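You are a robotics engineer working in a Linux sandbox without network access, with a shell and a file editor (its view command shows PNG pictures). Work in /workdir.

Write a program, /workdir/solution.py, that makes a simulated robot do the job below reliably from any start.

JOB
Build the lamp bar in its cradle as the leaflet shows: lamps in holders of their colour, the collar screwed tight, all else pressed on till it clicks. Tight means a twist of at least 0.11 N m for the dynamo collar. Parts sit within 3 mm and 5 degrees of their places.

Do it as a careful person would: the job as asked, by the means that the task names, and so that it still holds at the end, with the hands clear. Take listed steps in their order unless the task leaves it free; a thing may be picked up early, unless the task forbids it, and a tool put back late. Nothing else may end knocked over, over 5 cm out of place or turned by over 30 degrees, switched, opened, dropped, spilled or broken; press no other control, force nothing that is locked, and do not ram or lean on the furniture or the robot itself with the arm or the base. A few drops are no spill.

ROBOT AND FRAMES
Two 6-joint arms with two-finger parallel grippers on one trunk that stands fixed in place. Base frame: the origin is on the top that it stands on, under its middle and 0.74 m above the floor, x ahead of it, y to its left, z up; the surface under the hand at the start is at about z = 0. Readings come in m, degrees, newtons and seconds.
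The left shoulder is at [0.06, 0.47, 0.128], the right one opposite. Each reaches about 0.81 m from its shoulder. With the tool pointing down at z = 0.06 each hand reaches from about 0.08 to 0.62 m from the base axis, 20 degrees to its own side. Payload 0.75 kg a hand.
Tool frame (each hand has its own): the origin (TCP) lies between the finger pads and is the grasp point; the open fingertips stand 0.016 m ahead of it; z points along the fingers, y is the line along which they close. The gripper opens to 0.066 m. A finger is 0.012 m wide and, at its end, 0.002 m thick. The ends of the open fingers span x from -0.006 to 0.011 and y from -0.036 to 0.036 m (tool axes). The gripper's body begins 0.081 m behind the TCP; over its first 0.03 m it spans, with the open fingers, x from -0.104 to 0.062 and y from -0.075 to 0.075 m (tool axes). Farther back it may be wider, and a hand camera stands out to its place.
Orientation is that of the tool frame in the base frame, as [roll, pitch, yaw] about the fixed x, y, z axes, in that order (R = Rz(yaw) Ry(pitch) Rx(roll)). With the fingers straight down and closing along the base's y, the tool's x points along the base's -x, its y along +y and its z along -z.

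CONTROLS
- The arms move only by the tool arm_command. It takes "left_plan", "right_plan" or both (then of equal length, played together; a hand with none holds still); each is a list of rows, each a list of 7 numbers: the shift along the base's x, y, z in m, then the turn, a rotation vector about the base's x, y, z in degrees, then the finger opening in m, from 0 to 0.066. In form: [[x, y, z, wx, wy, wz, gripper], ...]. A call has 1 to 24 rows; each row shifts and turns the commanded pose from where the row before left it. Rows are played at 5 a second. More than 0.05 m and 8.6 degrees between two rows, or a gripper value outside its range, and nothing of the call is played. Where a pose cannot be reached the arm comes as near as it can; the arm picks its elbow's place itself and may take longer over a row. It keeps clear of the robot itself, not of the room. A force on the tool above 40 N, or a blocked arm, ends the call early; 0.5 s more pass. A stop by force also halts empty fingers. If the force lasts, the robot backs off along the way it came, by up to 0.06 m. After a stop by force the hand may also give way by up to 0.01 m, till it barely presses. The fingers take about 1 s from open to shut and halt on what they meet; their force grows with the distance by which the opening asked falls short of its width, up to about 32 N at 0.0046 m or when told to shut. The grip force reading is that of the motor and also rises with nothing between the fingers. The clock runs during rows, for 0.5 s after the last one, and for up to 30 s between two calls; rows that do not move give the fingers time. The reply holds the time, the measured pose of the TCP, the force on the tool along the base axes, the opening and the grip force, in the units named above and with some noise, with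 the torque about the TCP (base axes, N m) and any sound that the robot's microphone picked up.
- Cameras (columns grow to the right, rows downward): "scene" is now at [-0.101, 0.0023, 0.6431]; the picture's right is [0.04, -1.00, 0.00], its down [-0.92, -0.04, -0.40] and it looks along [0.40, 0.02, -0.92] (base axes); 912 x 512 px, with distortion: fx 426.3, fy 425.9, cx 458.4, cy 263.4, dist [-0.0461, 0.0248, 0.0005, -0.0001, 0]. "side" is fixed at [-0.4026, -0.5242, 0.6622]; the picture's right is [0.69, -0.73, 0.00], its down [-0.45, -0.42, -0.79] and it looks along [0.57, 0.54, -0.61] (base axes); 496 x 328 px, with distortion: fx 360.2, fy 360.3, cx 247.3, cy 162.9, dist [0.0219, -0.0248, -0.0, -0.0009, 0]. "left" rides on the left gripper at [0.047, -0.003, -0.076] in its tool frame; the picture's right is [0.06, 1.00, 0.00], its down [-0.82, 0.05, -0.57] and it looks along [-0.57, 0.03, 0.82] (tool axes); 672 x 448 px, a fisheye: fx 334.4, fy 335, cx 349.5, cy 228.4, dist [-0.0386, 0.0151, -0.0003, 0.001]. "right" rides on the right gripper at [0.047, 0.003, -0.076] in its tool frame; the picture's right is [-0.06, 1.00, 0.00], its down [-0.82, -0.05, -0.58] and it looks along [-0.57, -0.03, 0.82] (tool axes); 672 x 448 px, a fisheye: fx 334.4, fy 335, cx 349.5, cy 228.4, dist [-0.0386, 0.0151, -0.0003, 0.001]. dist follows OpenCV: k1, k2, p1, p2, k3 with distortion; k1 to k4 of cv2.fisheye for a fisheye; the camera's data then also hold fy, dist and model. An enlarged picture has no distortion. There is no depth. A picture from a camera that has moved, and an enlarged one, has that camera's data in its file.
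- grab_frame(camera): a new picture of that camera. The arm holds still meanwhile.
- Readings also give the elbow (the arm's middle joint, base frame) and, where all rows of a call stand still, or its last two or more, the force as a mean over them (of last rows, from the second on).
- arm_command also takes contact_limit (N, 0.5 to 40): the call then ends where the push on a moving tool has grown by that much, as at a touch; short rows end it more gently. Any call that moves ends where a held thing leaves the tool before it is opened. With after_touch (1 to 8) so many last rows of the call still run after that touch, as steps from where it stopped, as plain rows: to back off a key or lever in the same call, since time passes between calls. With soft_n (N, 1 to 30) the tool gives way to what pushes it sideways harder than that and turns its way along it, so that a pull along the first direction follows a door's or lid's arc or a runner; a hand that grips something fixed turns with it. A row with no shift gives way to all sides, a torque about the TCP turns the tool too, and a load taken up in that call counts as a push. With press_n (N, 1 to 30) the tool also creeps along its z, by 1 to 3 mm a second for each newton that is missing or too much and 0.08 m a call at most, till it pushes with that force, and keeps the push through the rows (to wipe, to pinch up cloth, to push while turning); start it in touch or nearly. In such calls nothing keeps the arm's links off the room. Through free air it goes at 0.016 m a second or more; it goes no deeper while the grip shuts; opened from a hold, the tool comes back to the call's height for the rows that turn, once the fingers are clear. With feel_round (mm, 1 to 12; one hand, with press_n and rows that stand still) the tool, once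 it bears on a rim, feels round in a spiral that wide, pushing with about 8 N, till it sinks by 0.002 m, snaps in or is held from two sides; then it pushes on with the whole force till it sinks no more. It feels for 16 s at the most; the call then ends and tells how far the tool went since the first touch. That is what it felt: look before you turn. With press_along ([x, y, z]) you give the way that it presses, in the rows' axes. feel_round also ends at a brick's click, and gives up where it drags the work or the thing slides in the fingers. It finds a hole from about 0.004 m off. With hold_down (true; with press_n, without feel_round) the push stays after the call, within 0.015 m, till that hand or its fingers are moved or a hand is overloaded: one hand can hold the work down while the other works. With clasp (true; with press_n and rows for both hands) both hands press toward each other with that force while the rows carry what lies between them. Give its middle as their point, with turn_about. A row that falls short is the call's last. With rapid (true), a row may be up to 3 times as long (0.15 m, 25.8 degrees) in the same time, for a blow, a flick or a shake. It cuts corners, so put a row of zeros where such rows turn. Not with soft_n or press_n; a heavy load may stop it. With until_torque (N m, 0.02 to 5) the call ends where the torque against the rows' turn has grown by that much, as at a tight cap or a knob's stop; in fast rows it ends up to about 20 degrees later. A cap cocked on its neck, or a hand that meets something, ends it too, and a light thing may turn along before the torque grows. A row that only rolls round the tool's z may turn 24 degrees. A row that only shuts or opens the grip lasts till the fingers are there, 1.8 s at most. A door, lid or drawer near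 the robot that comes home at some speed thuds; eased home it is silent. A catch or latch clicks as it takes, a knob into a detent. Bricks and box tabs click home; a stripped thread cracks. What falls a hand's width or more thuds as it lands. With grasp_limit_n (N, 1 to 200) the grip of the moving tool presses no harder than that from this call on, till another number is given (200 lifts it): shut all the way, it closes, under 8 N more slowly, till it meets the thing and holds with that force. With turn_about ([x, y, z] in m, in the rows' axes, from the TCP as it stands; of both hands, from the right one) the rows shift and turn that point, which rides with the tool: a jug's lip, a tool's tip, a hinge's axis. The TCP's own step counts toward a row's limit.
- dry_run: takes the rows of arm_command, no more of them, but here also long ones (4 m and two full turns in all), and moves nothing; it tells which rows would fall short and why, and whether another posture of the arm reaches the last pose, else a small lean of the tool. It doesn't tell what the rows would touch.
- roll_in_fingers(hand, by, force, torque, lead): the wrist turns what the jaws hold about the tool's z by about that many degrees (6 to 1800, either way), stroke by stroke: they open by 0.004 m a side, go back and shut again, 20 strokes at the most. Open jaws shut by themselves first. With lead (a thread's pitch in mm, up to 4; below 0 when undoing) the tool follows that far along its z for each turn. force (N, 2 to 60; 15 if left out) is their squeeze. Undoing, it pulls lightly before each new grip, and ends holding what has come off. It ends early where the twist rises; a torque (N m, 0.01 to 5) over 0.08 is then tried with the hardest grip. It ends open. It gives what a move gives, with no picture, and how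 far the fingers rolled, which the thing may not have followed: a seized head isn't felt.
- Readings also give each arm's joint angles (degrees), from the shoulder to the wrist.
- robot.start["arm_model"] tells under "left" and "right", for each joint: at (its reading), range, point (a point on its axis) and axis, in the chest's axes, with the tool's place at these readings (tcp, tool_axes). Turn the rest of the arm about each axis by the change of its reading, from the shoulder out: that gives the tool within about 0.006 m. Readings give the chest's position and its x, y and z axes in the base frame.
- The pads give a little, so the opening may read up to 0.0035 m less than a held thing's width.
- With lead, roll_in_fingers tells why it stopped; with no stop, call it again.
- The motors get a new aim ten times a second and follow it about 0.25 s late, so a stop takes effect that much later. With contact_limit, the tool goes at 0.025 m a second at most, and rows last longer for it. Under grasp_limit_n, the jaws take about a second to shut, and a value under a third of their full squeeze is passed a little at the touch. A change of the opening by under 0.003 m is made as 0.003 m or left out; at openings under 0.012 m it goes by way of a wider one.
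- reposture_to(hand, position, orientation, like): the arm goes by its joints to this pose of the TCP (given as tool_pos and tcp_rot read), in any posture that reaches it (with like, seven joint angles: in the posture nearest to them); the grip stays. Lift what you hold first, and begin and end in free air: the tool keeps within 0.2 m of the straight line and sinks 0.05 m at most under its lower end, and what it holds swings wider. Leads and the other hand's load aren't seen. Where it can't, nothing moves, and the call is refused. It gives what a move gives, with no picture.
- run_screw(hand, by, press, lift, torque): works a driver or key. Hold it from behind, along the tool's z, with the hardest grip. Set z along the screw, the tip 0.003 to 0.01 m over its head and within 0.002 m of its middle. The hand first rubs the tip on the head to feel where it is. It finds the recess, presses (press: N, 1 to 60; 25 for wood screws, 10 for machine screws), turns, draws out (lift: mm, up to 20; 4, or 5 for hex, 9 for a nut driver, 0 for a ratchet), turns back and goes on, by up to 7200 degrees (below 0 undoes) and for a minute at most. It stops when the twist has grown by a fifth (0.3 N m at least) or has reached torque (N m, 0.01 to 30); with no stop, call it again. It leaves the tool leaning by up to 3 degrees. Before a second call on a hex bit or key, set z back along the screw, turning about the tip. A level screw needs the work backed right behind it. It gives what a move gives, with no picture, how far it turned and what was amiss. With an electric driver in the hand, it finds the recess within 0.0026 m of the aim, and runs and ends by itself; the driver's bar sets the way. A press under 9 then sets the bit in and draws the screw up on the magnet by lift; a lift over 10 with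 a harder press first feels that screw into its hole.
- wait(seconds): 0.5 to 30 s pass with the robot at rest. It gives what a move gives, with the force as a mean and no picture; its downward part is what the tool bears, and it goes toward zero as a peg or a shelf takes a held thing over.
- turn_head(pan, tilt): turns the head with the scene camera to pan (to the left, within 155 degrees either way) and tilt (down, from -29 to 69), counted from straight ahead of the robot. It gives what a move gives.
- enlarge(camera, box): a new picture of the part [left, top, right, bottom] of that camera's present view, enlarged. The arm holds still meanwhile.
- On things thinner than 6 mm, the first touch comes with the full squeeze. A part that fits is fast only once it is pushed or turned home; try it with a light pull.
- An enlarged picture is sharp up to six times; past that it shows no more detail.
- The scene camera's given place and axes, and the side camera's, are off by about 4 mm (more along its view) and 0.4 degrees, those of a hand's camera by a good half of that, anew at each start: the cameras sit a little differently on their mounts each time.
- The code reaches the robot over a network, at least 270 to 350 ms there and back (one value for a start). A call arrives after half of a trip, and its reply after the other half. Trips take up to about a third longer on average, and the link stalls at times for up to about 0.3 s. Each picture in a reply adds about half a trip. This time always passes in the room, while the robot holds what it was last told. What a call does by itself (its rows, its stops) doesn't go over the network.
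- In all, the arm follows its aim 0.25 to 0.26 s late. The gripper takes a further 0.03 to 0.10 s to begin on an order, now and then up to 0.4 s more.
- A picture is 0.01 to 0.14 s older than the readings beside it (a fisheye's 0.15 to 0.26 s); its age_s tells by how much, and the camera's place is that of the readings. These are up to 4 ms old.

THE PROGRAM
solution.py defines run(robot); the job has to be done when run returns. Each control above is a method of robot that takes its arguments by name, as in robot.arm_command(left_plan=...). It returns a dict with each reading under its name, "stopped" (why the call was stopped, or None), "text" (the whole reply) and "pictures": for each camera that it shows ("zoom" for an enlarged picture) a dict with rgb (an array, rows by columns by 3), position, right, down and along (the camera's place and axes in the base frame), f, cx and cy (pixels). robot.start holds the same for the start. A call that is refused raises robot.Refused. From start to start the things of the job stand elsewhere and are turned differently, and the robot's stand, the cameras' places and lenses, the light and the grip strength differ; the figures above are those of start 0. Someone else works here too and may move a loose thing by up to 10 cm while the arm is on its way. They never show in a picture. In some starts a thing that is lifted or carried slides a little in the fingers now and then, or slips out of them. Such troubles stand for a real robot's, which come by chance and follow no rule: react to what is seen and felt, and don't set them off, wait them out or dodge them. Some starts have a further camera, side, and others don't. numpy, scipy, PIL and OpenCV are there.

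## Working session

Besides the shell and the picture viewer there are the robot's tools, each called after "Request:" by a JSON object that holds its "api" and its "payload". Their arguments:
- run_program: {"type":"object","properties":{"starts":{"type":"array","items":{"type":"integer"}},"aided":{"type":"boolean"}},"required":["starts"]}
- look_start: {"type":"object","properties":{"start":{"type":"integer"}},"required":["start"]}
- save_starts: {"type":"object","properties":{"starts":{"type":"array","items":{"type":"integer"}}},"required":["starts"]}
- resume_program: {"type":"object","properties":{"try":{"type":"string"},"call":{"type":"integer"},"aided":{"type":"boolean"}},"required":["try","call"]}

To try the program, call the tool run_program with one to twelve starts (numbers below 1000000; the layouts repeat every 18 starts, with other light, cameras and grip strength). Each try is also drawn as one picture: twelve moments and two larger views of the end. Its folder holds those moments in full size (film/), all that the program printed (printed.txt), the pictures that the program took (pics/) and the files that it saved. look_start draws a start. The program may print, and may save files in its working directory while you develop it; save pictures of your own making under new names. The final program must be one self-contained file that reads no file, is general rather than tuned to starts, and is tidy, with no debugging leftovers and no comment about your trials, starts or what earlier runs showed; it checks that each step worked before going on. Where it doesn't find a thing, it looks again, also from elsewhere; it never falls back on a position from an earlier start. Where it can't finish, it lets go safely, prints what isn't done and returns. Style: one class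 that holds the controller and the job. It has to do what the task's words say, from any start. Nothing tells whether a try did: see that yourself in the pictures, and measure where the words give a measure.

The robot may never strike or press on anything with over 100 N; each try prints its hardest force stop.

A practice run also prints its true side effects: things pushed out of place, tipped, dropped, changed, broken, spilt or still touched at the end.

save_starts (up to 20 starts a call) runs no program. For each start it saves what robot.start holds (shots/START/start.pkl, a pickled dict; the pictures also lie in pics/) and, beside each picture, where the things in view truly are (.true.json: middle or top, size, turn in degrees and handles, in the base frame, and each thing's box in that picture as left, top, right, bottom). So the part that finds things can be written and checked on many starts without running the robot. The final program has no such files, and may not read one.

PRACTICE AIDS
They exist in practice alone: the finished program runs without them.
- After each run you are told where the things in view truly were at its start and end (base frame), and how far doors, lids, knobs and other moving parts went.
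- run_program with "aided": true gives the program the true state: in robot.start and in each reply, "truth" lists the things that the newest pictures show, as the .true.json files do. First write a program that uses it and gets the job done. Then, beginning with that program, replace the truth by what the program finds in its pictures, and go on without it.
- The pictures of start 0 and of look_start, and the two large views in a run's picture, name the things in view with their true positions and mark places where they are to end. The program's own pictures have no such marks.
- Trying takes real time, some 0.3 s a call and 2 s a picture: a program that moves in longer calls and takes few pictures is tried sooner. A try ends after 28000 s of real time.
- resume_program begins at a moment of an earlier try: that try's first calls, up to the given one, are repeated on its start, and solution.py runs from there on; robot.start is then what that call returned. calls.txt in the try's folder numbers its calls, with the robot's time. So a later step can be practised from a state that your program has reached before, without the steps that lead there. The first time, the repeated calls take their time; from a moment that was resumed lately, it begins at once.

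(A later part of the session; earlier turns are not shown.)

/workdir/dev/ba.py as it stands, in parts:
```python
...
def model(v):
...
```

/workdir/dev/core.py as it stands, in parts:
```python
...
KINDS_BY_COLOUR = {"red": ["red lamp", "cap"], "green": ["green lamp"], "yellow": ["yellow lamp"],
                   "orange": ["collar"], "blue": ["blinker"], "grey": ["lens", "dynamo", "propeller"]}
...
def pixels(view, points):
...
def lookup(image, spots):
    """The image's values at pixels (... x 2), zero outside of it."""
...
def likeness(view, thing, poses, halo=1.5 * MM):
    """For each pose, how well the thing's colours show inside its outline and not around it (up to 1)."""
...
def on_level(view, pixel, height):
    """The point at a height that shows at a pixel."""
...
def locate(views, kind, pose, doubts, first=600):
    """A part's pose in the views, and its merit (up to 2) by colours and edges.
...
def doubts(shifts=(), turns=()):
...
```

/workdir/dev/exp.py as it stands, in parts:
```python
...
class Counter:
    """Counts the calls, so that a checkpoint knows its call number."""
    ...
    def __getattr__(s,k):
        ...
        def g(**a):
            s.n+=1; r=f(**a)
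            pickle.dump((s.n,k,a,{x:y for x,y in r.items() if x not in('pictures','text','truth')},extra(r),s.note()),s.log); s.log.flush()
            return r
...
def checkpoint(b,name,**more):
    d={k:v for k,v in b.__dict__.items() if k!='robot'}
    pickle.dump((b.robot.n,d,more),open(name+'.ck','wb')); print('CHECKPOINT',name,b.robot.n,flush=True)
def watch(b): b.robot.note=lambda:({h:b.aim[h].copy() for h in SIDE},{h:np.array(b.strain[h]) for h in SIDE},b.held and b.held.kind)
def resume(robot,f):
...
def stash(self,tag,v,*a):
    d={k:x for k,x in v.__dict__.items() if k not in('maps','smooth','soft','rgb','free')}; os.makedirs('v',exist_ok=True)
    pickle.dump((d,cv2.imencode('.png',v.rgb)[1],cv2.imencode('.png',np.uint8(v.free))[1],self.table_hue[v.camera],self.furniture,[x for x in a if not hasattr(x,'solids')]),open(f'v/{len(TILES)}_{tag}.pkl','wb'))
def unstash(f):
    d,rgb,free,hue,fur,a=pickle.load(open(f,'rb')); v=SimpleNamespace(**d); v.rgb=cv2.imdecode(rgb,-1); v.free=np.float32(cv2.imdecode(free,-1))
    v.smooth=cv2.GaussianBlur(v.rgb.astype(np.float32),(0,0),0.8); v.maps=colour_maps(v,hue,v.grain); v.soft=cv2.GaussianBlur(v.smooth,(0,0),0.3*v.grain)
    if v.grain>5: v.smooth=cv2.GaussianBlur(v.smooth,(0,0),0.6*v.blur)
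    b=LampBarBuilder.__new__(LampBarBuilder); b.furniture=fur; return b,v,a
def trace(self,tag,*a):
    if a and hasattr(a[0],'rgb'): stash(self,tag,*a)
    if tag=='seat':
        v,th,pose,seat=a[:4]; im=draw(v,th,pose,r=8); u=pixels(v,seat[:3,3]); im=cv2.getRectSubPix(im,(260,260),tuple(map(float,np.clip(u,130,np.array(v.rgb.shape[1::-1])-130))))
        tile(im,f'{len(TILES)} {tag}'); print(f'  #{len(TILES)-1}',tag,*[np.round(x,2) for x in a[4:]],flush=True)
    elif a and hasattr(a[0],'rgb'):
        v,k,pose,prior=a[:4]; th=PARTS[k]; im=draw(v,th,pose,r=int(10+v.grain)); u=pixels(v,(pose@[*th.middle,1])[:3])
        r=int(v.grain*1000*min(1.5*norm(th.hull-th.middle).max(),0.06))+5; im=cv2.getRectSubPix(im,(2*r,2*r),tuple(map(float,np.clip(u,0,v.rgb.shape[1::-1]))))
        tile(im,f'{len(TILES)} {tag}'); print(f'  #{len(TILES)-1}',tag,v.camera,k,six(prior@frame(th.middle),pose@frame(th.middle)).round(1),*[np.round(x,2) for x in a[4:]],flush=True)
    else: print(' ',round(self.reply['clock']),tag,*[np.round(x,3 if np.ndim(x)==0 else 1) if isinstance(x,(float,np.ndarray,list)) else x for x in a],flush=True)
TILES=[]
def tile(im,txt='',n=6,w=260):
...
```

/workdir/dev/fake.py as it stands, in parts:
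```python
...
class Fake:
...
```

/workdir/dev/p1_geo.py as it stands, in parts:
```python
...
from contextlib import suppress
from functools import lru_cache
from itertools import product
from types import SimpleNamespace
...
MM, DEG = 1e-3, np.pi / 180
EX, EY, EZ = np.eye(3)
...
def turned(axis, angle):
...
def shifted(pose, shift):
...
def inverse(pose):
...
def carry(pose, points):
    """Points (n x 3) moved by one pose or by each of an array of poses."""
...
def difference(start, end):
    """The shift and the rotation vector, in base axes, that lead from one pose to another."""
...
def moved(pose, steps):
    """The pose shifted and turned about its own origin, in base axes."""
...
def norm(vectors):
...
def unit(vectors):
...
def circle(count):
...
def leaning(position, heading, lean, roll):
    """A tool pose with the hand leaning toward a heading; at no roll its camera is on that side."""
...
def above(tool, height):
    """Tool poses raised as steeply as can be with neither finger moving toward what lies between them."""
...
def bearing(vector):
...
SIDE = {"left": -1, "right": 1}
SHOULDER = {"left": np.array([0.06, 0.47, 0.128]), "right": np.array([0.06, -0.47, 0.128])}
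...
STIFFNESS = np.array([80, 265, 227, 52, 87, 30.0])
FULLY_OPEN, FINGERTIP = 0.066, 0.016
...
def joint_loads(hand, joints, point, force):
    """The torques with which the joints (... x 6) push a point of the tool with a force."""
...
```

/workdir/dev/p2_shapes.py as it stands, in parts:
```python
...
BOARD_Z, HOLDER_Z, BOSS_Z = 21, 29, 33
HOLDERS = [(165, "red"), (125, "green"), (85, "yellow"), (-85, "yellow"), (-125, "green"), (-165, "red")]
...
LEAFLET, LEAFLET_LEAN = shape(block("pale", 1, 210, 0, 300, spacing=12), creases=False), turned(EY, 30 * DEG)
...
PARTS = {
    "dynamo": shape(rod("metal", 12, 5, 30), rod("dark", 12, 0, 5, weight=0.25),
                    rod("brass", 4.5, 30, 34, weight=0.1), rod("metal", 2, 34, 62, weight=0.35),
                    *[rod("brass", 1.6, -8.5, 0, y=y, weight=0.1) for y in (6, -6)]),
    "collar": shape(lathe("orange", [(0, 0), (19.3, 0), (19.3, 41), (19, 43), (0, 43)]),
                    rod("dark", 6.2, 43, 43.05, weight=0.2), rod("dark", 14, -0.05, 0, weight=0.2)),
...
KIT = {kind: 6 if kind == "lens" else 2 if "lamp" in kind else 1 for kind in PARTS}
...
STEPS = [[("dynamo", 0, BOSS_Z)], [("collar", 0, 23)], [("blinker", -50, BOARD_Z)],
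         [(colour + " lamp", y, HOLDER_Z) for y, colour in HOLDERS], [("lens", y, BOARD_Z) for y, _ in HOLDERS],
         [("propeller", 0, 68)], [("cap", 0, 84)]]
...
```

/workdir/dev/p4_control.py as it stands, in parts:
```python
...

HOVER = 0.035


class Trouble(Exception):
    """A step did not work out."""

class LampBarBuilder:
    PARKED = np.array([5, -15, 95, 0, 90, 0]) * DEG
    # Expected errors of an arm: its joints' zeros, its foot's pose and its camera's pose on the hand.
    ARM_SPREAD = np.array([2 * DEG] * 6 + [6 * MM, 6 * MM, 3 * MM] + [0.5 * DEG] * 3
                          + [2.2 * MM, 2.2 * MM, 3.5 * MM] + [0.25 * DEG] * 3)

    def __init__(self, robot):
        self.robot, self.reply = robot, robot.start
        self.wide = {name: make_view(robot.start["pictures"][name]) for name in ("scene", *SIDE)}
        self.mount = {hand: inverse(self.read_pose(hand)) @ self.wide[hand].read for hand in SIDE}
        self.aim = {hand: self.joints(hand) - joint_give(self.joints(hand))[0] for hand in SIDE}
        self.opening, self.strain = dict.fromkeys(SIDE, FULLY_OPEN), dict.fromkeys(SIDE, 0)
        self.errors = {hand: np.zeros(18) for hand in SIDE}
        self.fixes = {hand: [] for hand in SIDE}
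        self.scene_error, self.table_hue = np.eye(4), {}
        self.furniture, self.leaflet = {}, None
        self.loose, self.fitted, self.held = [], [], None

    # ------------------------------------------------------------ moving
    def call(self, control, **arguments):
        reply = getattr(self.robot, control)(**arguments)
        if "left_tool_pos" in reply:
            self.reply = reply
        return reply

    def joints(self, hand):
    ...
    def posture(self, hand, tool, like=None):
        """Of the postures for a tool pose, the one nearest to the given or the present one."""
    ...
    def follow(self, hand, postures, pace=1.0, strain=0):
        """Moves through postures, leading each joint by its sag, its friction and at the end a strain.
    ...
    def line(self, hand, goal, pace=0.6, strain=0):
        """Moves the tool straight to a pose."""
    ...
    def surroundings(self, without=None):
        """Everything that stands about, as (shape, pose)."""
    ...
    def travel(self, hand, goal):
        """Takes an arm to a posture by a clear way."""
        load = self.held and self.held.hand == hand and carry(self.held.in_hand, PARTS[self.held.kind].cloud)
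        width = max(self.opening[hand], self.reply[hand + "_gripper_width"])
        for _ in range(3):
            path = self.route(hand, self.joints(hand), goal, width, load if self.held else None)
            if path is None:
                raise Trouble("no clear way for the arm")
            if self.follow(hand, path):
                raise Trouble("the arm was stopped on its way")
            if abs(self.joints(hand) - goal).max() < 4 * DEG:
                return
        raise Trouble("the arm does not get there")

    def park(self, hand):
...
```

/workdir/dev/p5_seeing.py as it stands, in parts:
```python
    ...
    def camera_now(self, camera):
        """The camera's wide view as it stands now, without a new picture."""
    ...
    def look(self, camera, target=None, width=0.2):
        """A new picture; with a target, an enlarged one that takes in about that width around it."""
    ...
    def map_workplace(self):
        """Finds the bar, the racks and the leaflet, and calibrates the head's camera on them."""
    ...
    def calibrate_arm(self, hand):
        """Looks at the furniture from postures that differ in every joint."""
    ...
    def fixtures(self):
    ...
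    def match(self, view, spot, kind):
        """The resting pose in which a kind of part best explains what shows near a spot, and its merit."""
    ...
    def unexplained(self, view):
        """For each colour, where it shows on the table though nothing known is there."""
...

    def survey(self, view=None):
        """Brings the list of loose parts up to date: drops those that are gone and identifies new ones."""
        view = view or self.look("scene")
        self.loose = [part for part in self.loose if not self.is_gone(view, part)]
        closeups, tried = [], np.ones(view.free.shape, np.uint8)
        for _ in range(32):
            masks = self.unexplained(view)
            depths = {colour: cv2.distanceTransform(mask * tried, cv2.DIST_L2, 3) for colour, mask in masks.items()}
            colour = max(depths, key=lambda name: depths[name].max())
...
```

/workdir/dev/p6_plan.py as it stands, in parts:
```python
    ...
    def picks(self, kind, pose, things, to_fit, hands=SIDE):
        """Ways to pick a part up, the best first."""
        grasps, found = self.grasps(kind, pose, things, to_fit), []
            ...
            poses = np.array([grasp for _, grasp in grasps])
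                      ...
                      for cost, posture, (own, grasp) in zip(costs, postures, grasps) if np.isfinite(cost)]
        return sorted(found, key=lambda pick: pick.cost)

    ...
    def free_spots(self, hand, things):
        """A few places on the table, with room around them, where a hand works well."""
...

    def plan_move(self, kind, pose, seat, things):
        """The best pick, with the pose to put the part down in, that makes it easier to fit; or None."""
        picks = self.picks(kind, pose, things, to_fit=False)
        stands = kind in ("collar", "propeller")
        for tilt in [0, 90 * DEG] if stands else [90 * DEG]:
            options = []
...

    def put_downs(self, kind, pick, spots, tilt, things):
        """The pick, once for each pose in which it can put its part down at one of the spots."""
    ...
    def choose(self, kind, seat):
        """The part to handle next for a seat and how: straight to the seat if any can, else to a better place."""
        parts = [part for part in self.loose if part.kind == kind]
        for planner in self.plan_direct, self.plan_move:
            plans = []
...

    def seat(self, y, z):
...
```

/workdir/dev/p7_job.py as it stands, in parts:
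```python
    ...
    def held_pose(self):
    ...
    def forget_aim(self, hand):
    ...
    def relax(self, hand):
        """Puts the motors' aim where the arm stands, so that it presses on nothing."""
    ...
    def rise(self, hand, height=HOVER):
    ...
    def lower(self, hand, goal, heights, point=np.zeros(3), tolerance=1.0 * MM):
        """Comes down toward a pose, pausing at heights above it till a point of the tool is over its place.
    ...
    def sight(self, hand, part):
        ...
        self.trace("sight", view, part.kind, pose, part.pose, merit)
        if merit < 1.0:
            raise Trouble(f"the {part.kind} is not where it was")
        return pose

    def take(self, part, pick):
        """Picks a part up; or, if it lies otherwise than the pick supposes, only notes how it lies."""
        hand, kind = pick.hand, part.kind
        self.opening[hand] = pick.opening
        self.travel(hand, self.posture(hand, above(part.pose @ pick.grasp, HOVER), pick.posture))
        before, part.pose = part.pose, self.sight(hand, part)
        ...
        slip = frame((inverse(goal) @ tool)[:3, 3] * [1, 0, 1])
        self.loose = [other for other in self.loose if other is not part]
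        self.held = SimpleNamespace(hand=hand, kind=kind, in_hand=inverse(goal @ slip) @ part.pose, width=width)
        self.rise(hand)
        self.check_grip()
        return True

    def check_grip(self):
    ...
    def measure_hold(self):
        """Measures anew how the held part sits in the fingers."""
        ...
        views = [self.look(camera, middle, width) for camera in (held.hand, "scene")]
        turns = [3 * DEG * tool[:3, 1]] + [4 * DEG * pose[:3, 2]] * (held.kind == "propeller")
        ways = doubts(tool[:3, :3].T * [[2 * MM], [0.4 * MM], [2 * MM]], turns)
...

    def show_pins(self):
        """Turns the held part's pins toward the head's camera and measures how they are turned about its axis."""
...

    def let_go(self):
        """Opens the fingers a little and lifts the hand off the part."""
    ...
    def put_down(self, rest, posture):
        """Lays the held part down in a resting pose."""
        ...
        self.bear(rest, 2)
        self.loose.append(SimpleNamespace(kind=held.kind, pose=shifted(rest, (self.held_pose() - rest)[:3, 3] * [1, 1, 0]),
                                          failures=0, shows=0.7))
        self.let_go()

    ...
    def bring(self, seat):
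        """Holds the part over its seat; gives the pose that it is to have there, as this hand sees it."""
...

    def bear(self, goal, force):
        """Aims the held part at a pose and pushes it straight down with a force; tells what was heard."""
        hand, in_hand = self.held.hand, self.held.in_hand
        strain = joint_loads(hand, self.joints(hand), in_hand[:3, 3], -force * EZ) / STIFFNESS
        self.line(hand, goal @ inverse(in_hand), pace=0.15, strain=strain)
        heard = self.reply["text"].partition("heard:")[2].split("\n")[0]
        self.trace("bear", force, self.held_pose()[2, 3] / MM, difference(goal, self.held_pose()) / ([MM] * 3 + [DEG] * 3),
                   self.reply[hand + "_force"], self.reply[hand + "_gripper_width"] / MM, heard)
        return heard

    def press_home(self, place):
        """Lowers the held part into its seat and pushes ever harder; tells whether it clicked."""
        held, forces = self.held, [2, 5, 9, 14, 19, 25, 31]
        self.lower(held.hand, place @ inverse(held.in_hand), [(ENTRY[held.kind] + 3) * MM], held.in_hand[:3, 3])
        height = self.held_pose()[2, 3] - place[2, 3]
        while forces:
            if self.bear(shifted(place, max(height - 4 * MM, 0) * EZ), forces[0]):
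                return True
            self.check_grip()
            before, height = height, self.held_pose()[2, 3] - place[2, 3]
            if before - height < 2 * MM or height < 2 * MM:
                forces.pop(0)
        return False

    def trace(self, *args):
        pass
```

```bash
cd /workdir/dev
python - <<'E'
s=open('p2_shapes.py').read()
a=s.index('STEPS = ')
s=s[:a]+'''STEPS = [[("dynamo", 0, BOSS_Z)], [("collar", 0, 23.5)], [("blinker", -50, 22.5)],
         [(colour + " lamp", y, HOLDER_Z) for y, colour in HOLDERS], [("lens", y, 22) for y, _ in HOLDERS],
         [("propeller", 0, 70)], [("cap", 0, 86)]]
# How far above its seat a part first comes up against something.
ENTRY = {**dict.fromkeys(PARTS, 10), "dynamo": 8.5, "collar": 72, "blinker": 4.5, "lens": 27, "propeller": 25, "cap": 9}
# How far above its seat a part that has found its way in may still resist.
CATCH = {**dict.fromkeys(PARTS, 6.5), "dynamo": 6.5, "collar": 10, "blinker": 3.5, "lens": 4.5, "propeller": 21}
# Offsets at which a seat is tried, along the hand camera's line of sight and across it.
SEARCH = [(0, 0), (2.2, 0), (-2.2, 0), (4.4, 0), (-4.4, 0), (1, 1.8), (-1, -1.8)]

'''
open('p2_shapes.py','w').write(s)

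s=open('p4_control.py').read()
s=s.replace('''        self.loose, self.fitted, self.held = [], [], None
''','''        self.loose, self.fitted, self.held, self.heard = [], [], None, ""
''')
s=s.replace('''        if "left_tool_pos" in reply:
''','''        self.heard += reply["text"].partition("heard:")[2].split("\\n")[0]
        if "left_tool_pos" in reply:
''')
s=s.replace('''        """Takes an arm to a posture by a clear way."""
        load = self.held and self.held.hand == hand and carry(self.held.in_hand, PARTS[self.held.kind].cloud)
''','''        """Takes an arm to a posture by a clear way."""
        load = carry(self.held.in_hand, PARTS[self.held.kind].cloud) if self.held else None
''').replace("width, load if self.held else None)","width, load)")
s=s.replace('''raise Trouble("the arm was stopped on its way")''','''raise Trouble(self.reply["stopped"])''')
open('p4_control.py','w').write(s)

s=open('p5_seeing.py').read()
a=s.index('    def survey(')
s=s[:a]+'''    def survey(self, camera="scene", least=1.05):
        """Brings the list of loose parts up to date: drops those that are gone and identifies new ones."""
        view = self.look(camera)
        self.loose = [part for part in self.loose if not self.is_gone(view, part)]
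        closeups, tried = [], np.ones(view.free.shape, np.uint8)
        for _ in range(32):
            masks = self.unexplained(view)
            wanted = [colour for colour, kinds in KINDS_BY_COLOUR.items() if any(map(self.still_needed, kinds))]
            depths = {colour: cv2.distanceTransform(masks[colour] * tried, cv2.DIST_L2, 3) for colour in wanted}
            colour = max(depths, key=lambda name: depths[name].max())
            if depths[colour].max() < max(3.5 * view.grain, 1.5):
                break
            row, column = np.unravel_index(depths[colour].argmax(), tried.shape)
            labels = cv2.connectedComponents(masks[colour])[1]
            blob = np.argwhere(labels == labels[row, column])[:, ::-1]
            near = blob[norm(blob - [column, row]) < 18 * view.grain]
            options = [(0, None, None, None)]
            for kind in filter(self.still_needed, KINDS_BY_COLOUR[colour]):
                if kind != "propeller" or np.ptp(blob, axis=0).max() > 70 * view.grain:
                    spot = on_level(view, (blob if kind == "propeller" else near).mean(0), 0.012)
                    closeup = self.closeup(camera, closeups, spot, 0.085 if kind == "propeller" else 0.04)
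                    options.append((*self.match(closeup, spot, kind), kind, closeup))
            merit, pose, kind, closeup = max(options, key=lambda option: option[0])
            cv2.circle(tried, (int(column), int(row)), int(6 * view.grain), 0, -1)
            if kind:
                self.trace("found", closeup, kind, pose, pose, merit, pose[:3, 3] / MM)
            if merit > least:
                self.loose.append(Part(kind, pose, merit, likeness(view, PARTS[kind], pose)))
            else:
                tried[tuple((blob if np.ptp(blob, axis=0).max() > 170 * view.grain else near).T[::-1])] = 0
        for kind in KIT:
            ranked = sorted(self.loose_parts(kind), key=lambda part: part.failures * 0.2 - part.merit)
            self.loose = [part for part in self.loose if part not in ranked[self.still_needed(kind):]]

    def loose_parts(self, kind):
        return [part for part in self.loose if part.kind == kind]

    def still_needed(self, kind):
        return KIT[kind] - sum(part.kind == kind for part in self.fitted)

    def closeup(self, camera, closeups, spot, radius):
        """An enlarged picture that takes in a spot; one of those given, if it does."""
        for view in closeups[-3:]:
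            if lookup(np.ones_like(view.free), pixels(view, spot + radius * circle(8))).min() > 0.99:
                return view
        closeups[:] = closeups[-2:] + [self.look(camera, spot, max(0.26 if camera == "scene" else 0, 3.8 * radius))]
        return closeups[-1]

    @staticmethod
    def is_gone(view, part):
        thing = PARTS[part.kind]
        in_view = lookup(view.free, pixels(view, carry(part.pose, thing.cloud))).mean() > 0.8
        return in_view and likeness(view, thing, part.pose) < part.shows - 0.2

    def search(self, kind):
        """Looks for a kind of part: again from the head, and then with the hands from all over the table."""
        for hand in SIDE:
            self.park(hand)
        self.survey()
        for (x, y), hand in product([(0.2, 0.1), (0.3, 0.33), (0.08, 0.2), (0.4, 0.1), (0.45, 0.4), (-0.03, 0.17)], SIDE):
            if self.loose_parts(kind):
                return
            place = np.array([x, -SIDE[hand] * y, 0.2])
            with suppress(Trouble):
                tool = leaning(place, bearing(SHOULDER[hand] - place), 25 * DEG, np.pi)
                self.travel(hand, self.posture(hand, tool))
                self.survey(hand, 1.0)
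            self.park(hand)
        if not self.loose_parts(kind):
            self.survey(least=0.8)

'''
open('p5_seeing.py','w').write(s)
s=open('p4_control.py').read()
s=s.replace('''class LampBarBuilder:''','''@dataclass(eq=False)
class Part:
    """A part as last seen: how well it was recognised, how well its colours show, and how often it gave trouble."""
    kind: str
    pose: np.ndarray
    merit: float = 1.5
    shows: float = 0.6
    failures: int = 0


class LampBarBuilder:''')
open('p4_control.py','w').write(s)
s=open('p1_geo.py').read()
s=s.replace("from functools import","from dataclasses import dataclass\nfrom functools import")
open('p1_geo.py','w').write(s)

s=open('p6_plan.py').read()
s=s.replace('''        stands = kind in ("collar", "propeller")
''','''        stands, things = kind in ("collar", "propeller"), things + self.yet_to_come(kind)
''')
s=s.replace('''    def plan_move(self''','''    def yet_to_come(self, kind):
        """The parts, as (shape, pose), that are not fitted now but will be by the time of a kind's step."""
        earlier = takewhile(lambda step: all(other != kind for other, _, _ in step), STEPS)
        return [(PARTS[other], self.seat(y, z)) for step in earlier for other, y, z in step if self.still_needed(other)]

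    def plan_move(self''')
s=s.replace('''        parts = [part for part in self.loose if part.kind == kind]
''','''        parts = self.loose_parts(kind)
''')
s=s.replace('''        return sorted(found, key=lambda pick: pick.cost)''','''        for pick in found:
            pick.cost += self.restlessness * self.chance.random()
        return sorted(found, key=lambda pick: pick.cost)''')
open('p6_plan.py','w').write(s)
s=open('p1_geo.py').read()
s=s.replace("from itertools import product","from itertools import product, takewhile")
open('p1_geo.py','w').write(s)
s=open('p4_control.py').read()
s=s.replace('''self.heard = [], [], None, ""
''','''self.heard = [], [], None, ""
        self.chance, self.restlessness = np.random.default_rng(0), 0
''')
open('p4_control.py','w').write(s)

s=open('p7_job.py').read()
a=s.index('        turns = [3 * DEG * tool[:3, 1]]'); b=s.index('    def show_pins')
s=s[:a]+'''        sight, closing = unit(middle - views[0].pose[:3, 3]), tool[:3, 1]
        spin = [4 * DEG * pose[:3, 2]] * (held.kind == "propeller")
        found, merit = locate(views[:1], held.kind, pose, doubts([1.5 * MM * np.cross(sight, closing), 0.4 * MM * closing], spin))
        slid, slid_merit = locate(views[:1], held.kind, pose, doubts(tool[:3, :3].T * [[5 * MM], [0.4 * MM], [5 * MM]],
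                                                                     [10 * DEG * closing] + spin), 2500)
        self.trace("hold", views[0], held.kind, found, pose, merit, slid_merit, difference(pose, slid) / ([MM] * 3 + [DEG] * 3))
        self.trace("hold2", views[1], held.kind, found, pose)
        held.in_hand = inverse(tool) @ (slid if slid_merit > merit + 0.2 else found)

'''+s[b:]
s=s.replace('''        self.loose = [other for other in self.loose if other is not part]
''','''        self.loose.remove(part)
''')
s=s.replace('''        self.opening[hand] = pick.opening
        self.travel(''','''        for other in SIDE.keys() - {hand}:
            self.park(other)
        self.opening[hand] = pick.opening
        self.travel(''')
s=s.replace('''        self.loose.append(SimpleNamespace(kind=held.kind, pose=shifted(rest, (self.held_pose() - rest)[:3, 3] * [1, 1, 0]),
                                          failures=0, shows=0.7))
''','''        self.check_grip()
        self.loose.append(Part(held.kind, shifted(rest, (self.held_pose() - rest)[:3, 3] * [1, 1, 0])))
''')
s=s.replace('''        if merit < 1.0:
            raise''','''        if merit < 1.0:
            self.loose.remove(part)
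            raise''')
a=s.index('    def bear(')
s=s[:a]+'''    def bear(self, goal, force):
        """Aims the held part at a pose and pushes it straight down with a force."""
        hand, in_hand = self.held.hand, self.held.in_hand
        strain = joint_loads(hand, self.joints(hand), in_hand[:3, 3], -force * EZ) / STIFFNESS
        self.line(hand, goal @ inverse(in_hand), pace=0.15, strain=strain)
        self.trace("bear", force, self.held_pose()[2, 3] / MM, difference(goal, self.held_pose()) / ([MM] * 3 + [DEG] * 3),
                   self.reply[hand + "_force"], self.reply[hand + "_gripper_width"] / MM, self.heard)
        self.check_grip()

    def height_over(self, place):
        return self.held_pose()[2, 3] - place[2, 3]

    def push(self, place, forces):
        """Pushes the held part toward its place with each force till it sinks no more, or till it clicks."""
        for force in forces:
            for _ in range(12):
                if "snap" in self.heard:
                    return
                height = self.height_over(place)
                self.bear(shifted(place, max(height - 4 * MM, -2 * MM) * EZ), force)
                if self.height_over(place) > height - 2 * MM:
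                    break

    def enter(self, place):
        """Lowers the held part with a light push; tells whether it has found its way into its seat."""
        held = self.held
        heights = [55, 44, 30, 16] if held.kind == "collar" else [ENTRY[held.kind] + 3]
        self.lower(held.hand, place @ inverse(held.in_hand), np.array(heights) * MM, held.in_hand[:3, 3])
        self.push(place, [2, 4] if held.kind == "collar" else [2, 5, 9])
        return "snap" in self.heard or self.height_over(place) < CATCH[held.kind] * MM

    def press_home(self, place):
        """Pushes ever harder, and at last rocks the part a little; tells whether it clicked."""
        self.push(place, [14, 19, 25, 30])
        closing = self.tool(self.held.hand)[:3, 1]
        for axis, sign in product([EZ, closing, np.cross(EZ, closing)], (1, -1)):
            self.push(moved(place, np.append(np.zeros(3), sign * 3 * DEG * axis)), [25])
        return "snap" in self.heard

    def screw_tight(self, place):
        """Rolls the collar down its thread till, taken afresh, it holds the torque."""
        hand, rolled = self.held.hand, 0
        collar, self.held = Part("collar", place), None
        for _ in range(9):
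            self.relax(hand)
            reply = self.call("roll_in_fingers", hand=hand, by=1440, force=15, torque=COLLAR_TORQUE, lead=COLLAR_PITCH)
            rolled += reply["fingers rolled"]
            self.trace("rolled", reply["fingers rolled"], rolled, reply["stopped"], self.tool(hand)[:3, 3] / MM, self.heard)
            self.forget_aim(hand)
            self.opening[hand] = FULLY_OPEN
            self.line(hand, moved(self.tool(hand), np.append(place[:3, 3] + 0.07 * EZ - self.tool(hand)[:3, 3], np.zeros(3))))
            if "twist" in str(reply["stopped"]) and reply["fingers rolled"] < 30:
                self.rise(hand)
                return True
            self.follow(hand, [np.append(self.joints(hand)[:5], -SIDE[hand] * 150 * DEG)])
            self.opening[hand] = 0.052
            goal = leaning(place[:3, 3] + 0.046 * EZ, bearing(self.tool(hand)[:3, 0]), 0, 0)
            self.lower(hand, goal, [0.012, 0], tolerance=1.5 * MM)
        return False

    def fit(self, seat):
        """Sets the held part into its seat, trying places around it if it does not go in."""
        held = self.held
        if held.kind == "dynamo":
            self.show_pins()
        place = self.bring(seat)
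        sight = unit((place[:3, 3] - self.camera_now(held.hand).pose[:3, 3]) * [1, 1, 0])
        self.heard = ""
        for along, across in SEARCH:
            trial = shifted(place, (along * sight + across * np.cross(EZ, sight)) * MM)
            self.trace("try", along, across, sight)
            if self.enter(trial):
                if held.kind == "collar":
                    if self.screw_tight(shifted(place, (self.held_pose() - place)[:3, 3] * [0.5, 0.5, 0])):
                        return
                    raise Trouble("the collar does not get tight")
                if self.press_home(trial):
                    self.trace("seated", difference(place, self.held_pose()) / ([MM] * 3 + [DEG] * 3), sight)
                    return self.let_go()
            self.relax(held.hand)
            self.line(held.hand, above(place @ inverse(held.in_hand), (ENTRY[held.kind] + 14) * MM))
            self.measure_hold()
        raise Trouble(f"the {held.kind} does not go into its seat")

    # ------------------------------------------------------------ the job

    def set_aside(self):
        """Gets rid of the held part, putting it down as gently as its hold allows."""
        held, things = self.held, self.surroundings()
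        pick = SimpleNamespace(cost=0, hand=held.hand, grasp=inverse(held.in_hand))
        spots = self.free_spots(held.hand, things)
        for tilt in (0, 90 * DEG) if held.kind in ("collar", "propeller") else (90 * DEG, 0):
            options = self.put_downs(held.kind, pick, spots, tilt, things)
            if options:
                best = min(options, key=lambda option: option.cost)
                return self.put_down(best.rest, best.rest_posture)
        tool = leaning(spots[0], bearing(SHOULDER[held.hand] - spots[0]), 0, 0)
        points = np.vstack([carry(held.in_hand, PARTS[held.kind].hull), FINGERTIP * EZ])
        tool = shifted(tool, (MM - carry(tool, points)[:, 2].min()) * EZ)
        self.travel(held.hand, self.posture(held.hand, above(tool, HOVER)))
        self.lower(held.hand, tool, [0], tolerance=5 * MM)
        self.let_go()

    def recover(self):
        """Gets back to empty hands and parked arms."""
        for hand in SIDE:
            if self.tool(hand)[2, 3] < 0.13:
                with suppress(Trouble):
                    self.relax(hand)
                    self.rise(hand)
        for _ in range(3):
            if self.held and self.reply[self.held.hand + "_gripper_width"] < self.held.width / 2:
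                self.held = None
            if self.held:
                with suppress(Trouble):
                    self.set_aside()
        for hand in SIDE:
            try:
                self.park(hand)
            except Trouble:
                with suppress(Trouble):
                    self.rise(hand, 0.12)
                self.follow(hand, [self.PARKED])

    def handle(self, part, pick, seat):
        """Carries out a plan; tells whether it ended with the part fitted."""
        self.trace("==", part.kind, part.pose[:3, 3] / MM, pick.hand, pick.cost, "lean", round(np.arccos(-pick.grasp[2, 2]) / DEG),
                   "cam", ["side", "top"][int(pick.grasp[2, 0] > 0)], pick.rest is not None and pick.rest[:3, 3] / MM)
        part.failures += 1
        if not self.take(part, pick):
            part.failures -= 0.7
            return False
        if pick.rest is not None:
            self.put_down(pick.rest, pick.rest_posture)
            return False
        self.fit(seat)
        self.fitted.append(Part(part.kind, seat))
        return True

    def install(self, kind, seat):
        """Fits a part of a kind in a seat, beginning anew when something goes wrong; tells whether it got done."""
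        self.restlessness = 0
        for _ in range(14):
            try:
                if not self.loose_parts(kind):
                    self.search(kind)
                if not self.loose_parts(kind):
                    return False
                if self.handle(*self.choose(kind, seat), seat):
                    return True
            except Trouble as trouble:
                print(f"{kind}: {trouble}")
                self.restlessness += 0.3
                self.recover()
                self.survey()
        return False

    def clear_the_way(self):
        """Moves parts away from the bar that could not be taken any more once the earlier ones stand on it."""
        seats = {kind: self.seat(y, z) for step in STEPS for kind, y, z in step}
        for part in sorted(self.loose, key=lambda part: norm(part.pose[:3, 3] - seats["dynamo"][:3, 3])):
            later = self.fixtures() + [(LEAFLET, self.leaflet)] + self.yet_to_come(part.kind)
            if part not in self.loose or abs(carry(inverse(self.furniture["bar"]), part.pose[None, :3, 3])[0, 0]) > 0.12:
                continue
            picks = self.picks(part.kind, part.pose, later, to_fit=False)
            if len(picks) < 6 or picks[0].cost > 2.5:
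                try:
                    pick = self.plan_move(part.kind, part.pose, seats[part.kind], self.surroundings(without=part))
                    if pick:
                        self.handle(part, pick, None)
                except Trouble as trouble:
                    print(f"{part.kind}: {trouble}")
                    self.recover()
                    self.survey()

    def prepare(self):
        for hand in SIDE:
            self.follow(hand, [self.PARKED])
        self.call("turn_head", pan=0, tilt=63)
        self.map_workplace()
        self.survey()
        for hand in SIDE:
            self.calibrate_arm(hand)
        self.clear_the_way()

    def build(self):
        todo = [place for step in STEPS for place in step]
        try:
            self.prepare()
            while todo and self.install(todo[0][0], self.seat(*todo[0][1:])):
                todo.pop(0)
        except Trouble as trouble:
            print(trouble)
        if "bar" in self.furniture:
            self.recover()
        print("Not fitted: " + ", ".join(kind for kind, _, _ in todo) if todo else "The lamp bar is built.")

    def trace(self, *args):
        pass


def run(robot):
    LampBarBuilder(robot).build()
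'''
open('p7_job.py','w').write(s)
s=open('p4_control.py').read()
s=s.replace('''

HOVER = 0.035
''','''HOVER = 0.035
COLLAR_TORQUE, COLLAR_PITCH = 0.19, 2
''')
open('p4_control.py','w').write(s)

s=open('exp.py').read()
s=s.replace("if x not in('pictures','text','truth')","if x not in('pictures','text')")
s=s.replace('''open(f'v/{len(TILES)}_{tag}.pkl','wb'))''','''open(f'v/{len(TILES):03d}_{tag}.pkl','wb'))''')
s=s.replace("self.furniture,[x for","dict(self.furniture,n=self.robot.n),[x for").replace("b.furniture=fur;","b.n=fur.pop('n',0); b.furniture=fur;")
s=s.replace("        tile(im,f'{len(TILES)} {tag}'); print(f'  #{len(TILES)-1}',tag,v.camera","        tile(im,f'{len(TILES)} {tag}')\n        if tag!='hold2': print(f'  #{len(TILES)-1}',tag,v.camera")
s+='''
class Dev(LampBarBuilder):
    def install(self,kind,seat):
        checkpoint(self,'s%02d'%len(self.fitted)); return super().install(kind,seat)
    def sight(self,hand,part):
        v=self.look(hand); os.makedirs('v',exist_ok=True); stash(self,'wide',v,[(p.kind,p.pose) for p in self.loose+self.fitted])
        return super().sight(hand,part)
def whole(robot):
    import io,contextlib
    f=open('trace.txt','w',buffering=1)
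    try:
        with contextlib.redirect_stdout(f):
            if robot.start['clock']>0:
                b,m=resume(robot,open('/workdir/dev/from.txt').read().strip()); b.__class__=Dev; b.prepare=lambda:None
                done=len(b.fitted); todo=[p for s in STEPS for p in s][done:]
                while todo and b.install(todo[0][0],b.seat(*todo[0][1:])): todo.pop(0)
                b.recover(); print('Not fitted' if todo else 'The lamp bar is built.',len(todo))
            else:
                b=Dev(Counter(robot)); watch(b); b.build()
    finally:
        f.close(); L=open('trace.txt').read().split('\\n')
        print('\\n'.join(l for l in L if l and not l.startswith((' ','CHECK')))[-900:]); print('tries',sum(' try ' in l for l in L),'picks',sum(' == ' in l for l in L))
'''
s=s.replace("    d={k:v for k,v in b.__dict__.items() if k!='robot'}","    d={k:v for k,v in b.__dict__.items() if k not in('robot','prepare')}\n    d['wide']={k:SimpleNamespace(**{a:x for a,x in vars(v).items() if a not in('maps','soft','smooth')}) for k,v in d['wide'].items()}")
open('exp.py','w').write(s)
E
sh build.sh; cat > t8.py <<'E'
from fake import *
import sys
np.set_printoptions(precision=1,suppress=True,linewidth=170)
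def builder(n):
    b=LampBarBuilder(Fake(n)); b.furniture,b.leaflet,L=pickle.load(open(f'lay{n}.pkl','rb'))
    b.loose=[Part(p.kind,p.pose@turned(EZ,-60*DEG*(p.kind=='propeller')),p.merit) for p in L if p.merit>1.05]; return b
for n in map(int,sys.argv[1:]):
    b=builder(n); t=time.time(); out=[]
    def handle(part,pick,seat):
        out.append('%s%s%s%.1f'%(part.kind[:3],pick.hand[0].upper(),'m' if pick.rest is not None else '',pick.cost)); b.loose.remove(part)
        if pick.rest is not None: b.loose.append(Part(part.kind,pick.rest)); return False
        b.fitted.append(Part(part.kind,seat)); return True
    b.handle=handle; b.clear_the_way(); out.append('|')
    for k,y,z in sum(STEPS,[]):
        try:
            for i in range(3):
                if handle(*b.choose(k,b.seat(y,z)),b.seat(y,z)): break
        except Trouble as e: out.append('FAIL '+k); print([p.pose[:3,2:].T*1000 for p in b.loose_parts(k)])
    print(n,'%ds'%(time.time()-t),' '.join(out),flush=True)
E
export OMP_NUM_THREADS=1 OPENBLAS_NUM_THREADS=1; (timeout 560 python t8.py 0 1 2 3 4 5 6 7 8 > /tmp/a.txt 2>&1 & timeout 560 python t8.py 9 10 11 12 13 14 15 16 17 > /tmp/b.txt 2>&1; wait); cat /tmp/a.txt /tmp/b.txt
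```

```text
0 22s capRm1.6 redLm1.7 bliRm2.5 | dynR0.9 colR0.5 bliR1.2 redL1.2 greL1.1 yelLm1.1 yelL1.4 yelLm2.0 yelL2.3 greL2.2 redR1.3 lenL0.9 lenL0.8 lenL1.0 lenR0.9 lenLm0.6 lenL1.6 lenLm0.5 lenL2.5 proR1.5 capR1.5
1 16s | dynR0.9 colR1.0 bliRm0.7 bliR1.5 redL1.2 greL1.2 yelL1.4 yelRm1.2 yelR1.2 greL1.5 redL1.8 lenL0.7 lenL0.9 lenL1.0 lenR1.0 lenRm0.4 lenR0.8 lenLm0.4 lenR1.0 proR1.9 capR1.4
[array([[ 970.9,  239.4,    1.5],
       [ 311. , -262.2,    6.6]])]
2 14s | dynR1.1 colR1.0 FAIL blinker redL1.2 greL1.3 yelR5.2 yelLm0.6 yelL1.2 greL1.7 redL1.6 lenL0.9 lenL1.9 lenL2.3 lenL2.4 lenLm0.4 lenL1.5 lenLm0.5 lenL2.3 proR1.9 capRm1.0 capR1.3
[array([[-992.7, -120.3,    2.3],
       [ 412.9,   43.8,   12. ]])]
3 16s | dynR0.9 colR1.0 bliR1.3 redL1.1 greL1.3 yelL1.2 yelR1.3 greLm0.7 greR1.3 redL1.3 lenL0.7 lenL0.8 lenL1.8 lenL4.6 lenLm0.5 lenR1.0 FAIL lens proR1.9 capR1.5
4 19s | dynLm1.5 dynL2.1 colR0.6 bliRm1.3 bliR1.8 redLm0.8 redL1.5 greL1.1 yelL2.6 yelLm1.4 yelL1.7 greL1.8 redRm0.9 redR1.3 lenL0.7 lenL0.8 lenL1.0 lenR1.0 lenR2.7 lenLm1.8 lenL1.3 proR1.7 capR1.4
5 20s | dynLm3.2 dynL0.8 colR1.0 bliR1.9 redL1.0 greLm1.1 greL1.2 yelL1.2 yelL2.5 greLm0.7 greR1.3 redL1.8 lenL0.9 lenR1.4 lenR1.0 lenL1.8 lenL2.8 lenLm1.5 lenL2.3 proR1.9 capR1.5
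[array([[ 634.5, -771.5,   46.1],
       [ 272.5,  273.5,   16.9]]), array([[ 479.8, -877.4,   -2.1],
       [ 408.7,  303.6,   12. ]])]
6 35s | dynRm0.7 dynR0.8 colR0.4 bliR2.6 redL1.3 greL1.0 yelL1.2 yelLm0.8 yelL2.3 greL2.5 redL4.9 lenL0.8 lenL0.7 lenL1.0 lenLm0.5 lenL3.2 FAIL lens lenLm0.7 lenL1.1 proR1.3 capRm1.1 capR1.2
[array([[ 108.4, -992.3,  -60.5],
       [ 326.4,  108.1,   12.7]])]
7 18s | dynR1.0 colR1.1 bliR1.3 redL1.3 greL1.5 yelR1.4 yelLm1.7 yelL1.3 greRm1.1 greR1.2 redL1.8 lenL0.7 lenL0.8 lenL1.0 lenL1.4 lenL2.7 FAIL lens proR1.9 capR1.3
[array([[-446.3, -894.9,    0.4],
       [ 126.2,  221.8,   12.1]]), array([[ 604.4, -796.7,    2.3],
       [ 322.8,  178.4,   12.1]])]
8 29s redLm1.1 | dynR3.0 colR0.5 bliR1.4 redL1.1 greL1.2 yelL1.2 yelLm0.7 yelL3.3 greRm0.9 greR1.3 redLm0.6 redL1.6 lenL0.8 lenL0.9 lenL1.2 lenR0.9 FAIL lens lenLm0.7 lenL1.1 proR1.3 capR1.3
[array([[-453.6, -891.2,    0.3],
       [ 400.5,  235. ,   12. ]])]
9 12s | dynL1.4 colR1.1 bliR1.1 redL1.2 greL1.8 yelL1.7 FAIL yellow lamp greL2.8 redL1.9 lenL0.7 lenL0.9 lenL1.0 lenL1.5 lenL2.7 lenLm0.5 lenR1.0 proR1.9 capLm1.6 capL1.2
10 18s | dynRm0.6 dynR2.0 colR0.9 bliR1.3 redL1.6 greL1.2 yelL1.6 yelLm0.7 yelR1.3 greL2.1 redLm2.9 redL2.6 lenL1.4 lenL1.0 lenL0.9 lenR1.5 lenR2.4 lenLm0.6 lenL2.3 proR1.3 capRm1.1 capR1.2
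11 13s | dynL0.9 colR1.0 bliR1.2 redL1.2 greL1.2 yelL1.6 yelL1.8 greRm0.7 greR0.9 redR2.1 lenL0.8 lenL0.9 lenL1.0 lenL1.4 lenL2.9 lenLm0.6 lenR1.0 proR1.9 capLm0.8 capR1.4
12 11s | dynR2.2 colR1.1 bliR1.4 redL1.3 greL1.4 yelL2.0 yelLm0.6 yelR1.3 greL4.3 redLm0.6 redR1.3 lenL0.7 lenL1.0 lenL1.0 lenL1.7 lenL2.6 lenLm0.5 lenL2.3 proR1.9 capL1.3
13 12s | dynR0.8 colR0.5 bliR1.3 redL1.2 greL1.2 yelL2.5 yelLm0.6 yelR1.3 greL2.0 redRm0.7 redR1.4 lenL0.7 lenL1.0 lenL1.0 lenL2.3 lenR2.7 lenLm0.4 lenL2.3 proR1.3 capR1.3
14 14s dynRm3.0 | dynR2.4 colR0.9 bliRm0.6 bliR1.1 redL1.0 greL1.3 yelL1.3 yelR2.5 greL4.1 redL1.9 lenL0.7 lenL1.0 lenL1.0 lenL2.5 lenL2.9 lenLm1.2 lenL2.3 proR1.9 capRm0.9 capL1.3
15 13s | dynR0.8 colR0.6 bliR1.3 redL1.0 greLm0.6 greL1.1 yelR3.0 yelRm0.7 yelR1.0 greLm1.7 greL1.7 redL3.0 lenL1.2 lenL1.3 lenL1.5 lenR1.0 lenL4.9 lenLm0.5 lenR1.0 proR1.4 capR2.4
[array([[-37.7, 999.3,   0.3],
       [271.2,  69.6,   6.9]])]
[array([[ 229.2, -972.3,   45.9],
       [ 272.2,   33. ,   12.1]])]
16 21s yelLm1.9 | dynR0.7 colR0.4 bliRm0.7 bliR1.3 redL1.0 greL1.2 yelL1.1 yelLm0.7 yelR1.3 greRm0.7 greR1.0 FAIL red lamp lenL0.7 lenL1.0 lenL1.0 lenLm1.4 lenR1.0 lenLm0.5 lenR0.9 FAIL lens proR1.4 capR1.5
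17 19s | dynR2.4 colR0.5 bliR1.4 redL1.9 greL1.2 yelL1.2 yelLm1.7 yelL1.8 greL2.1 redLm0.9 redL1.8 lenL0.9 lenL0.9 lenL1.0 lenL3.1 lenLm0.5 lenL1.6 lenLm0.8 lenL1.3 proR1.5 capL1.4
```

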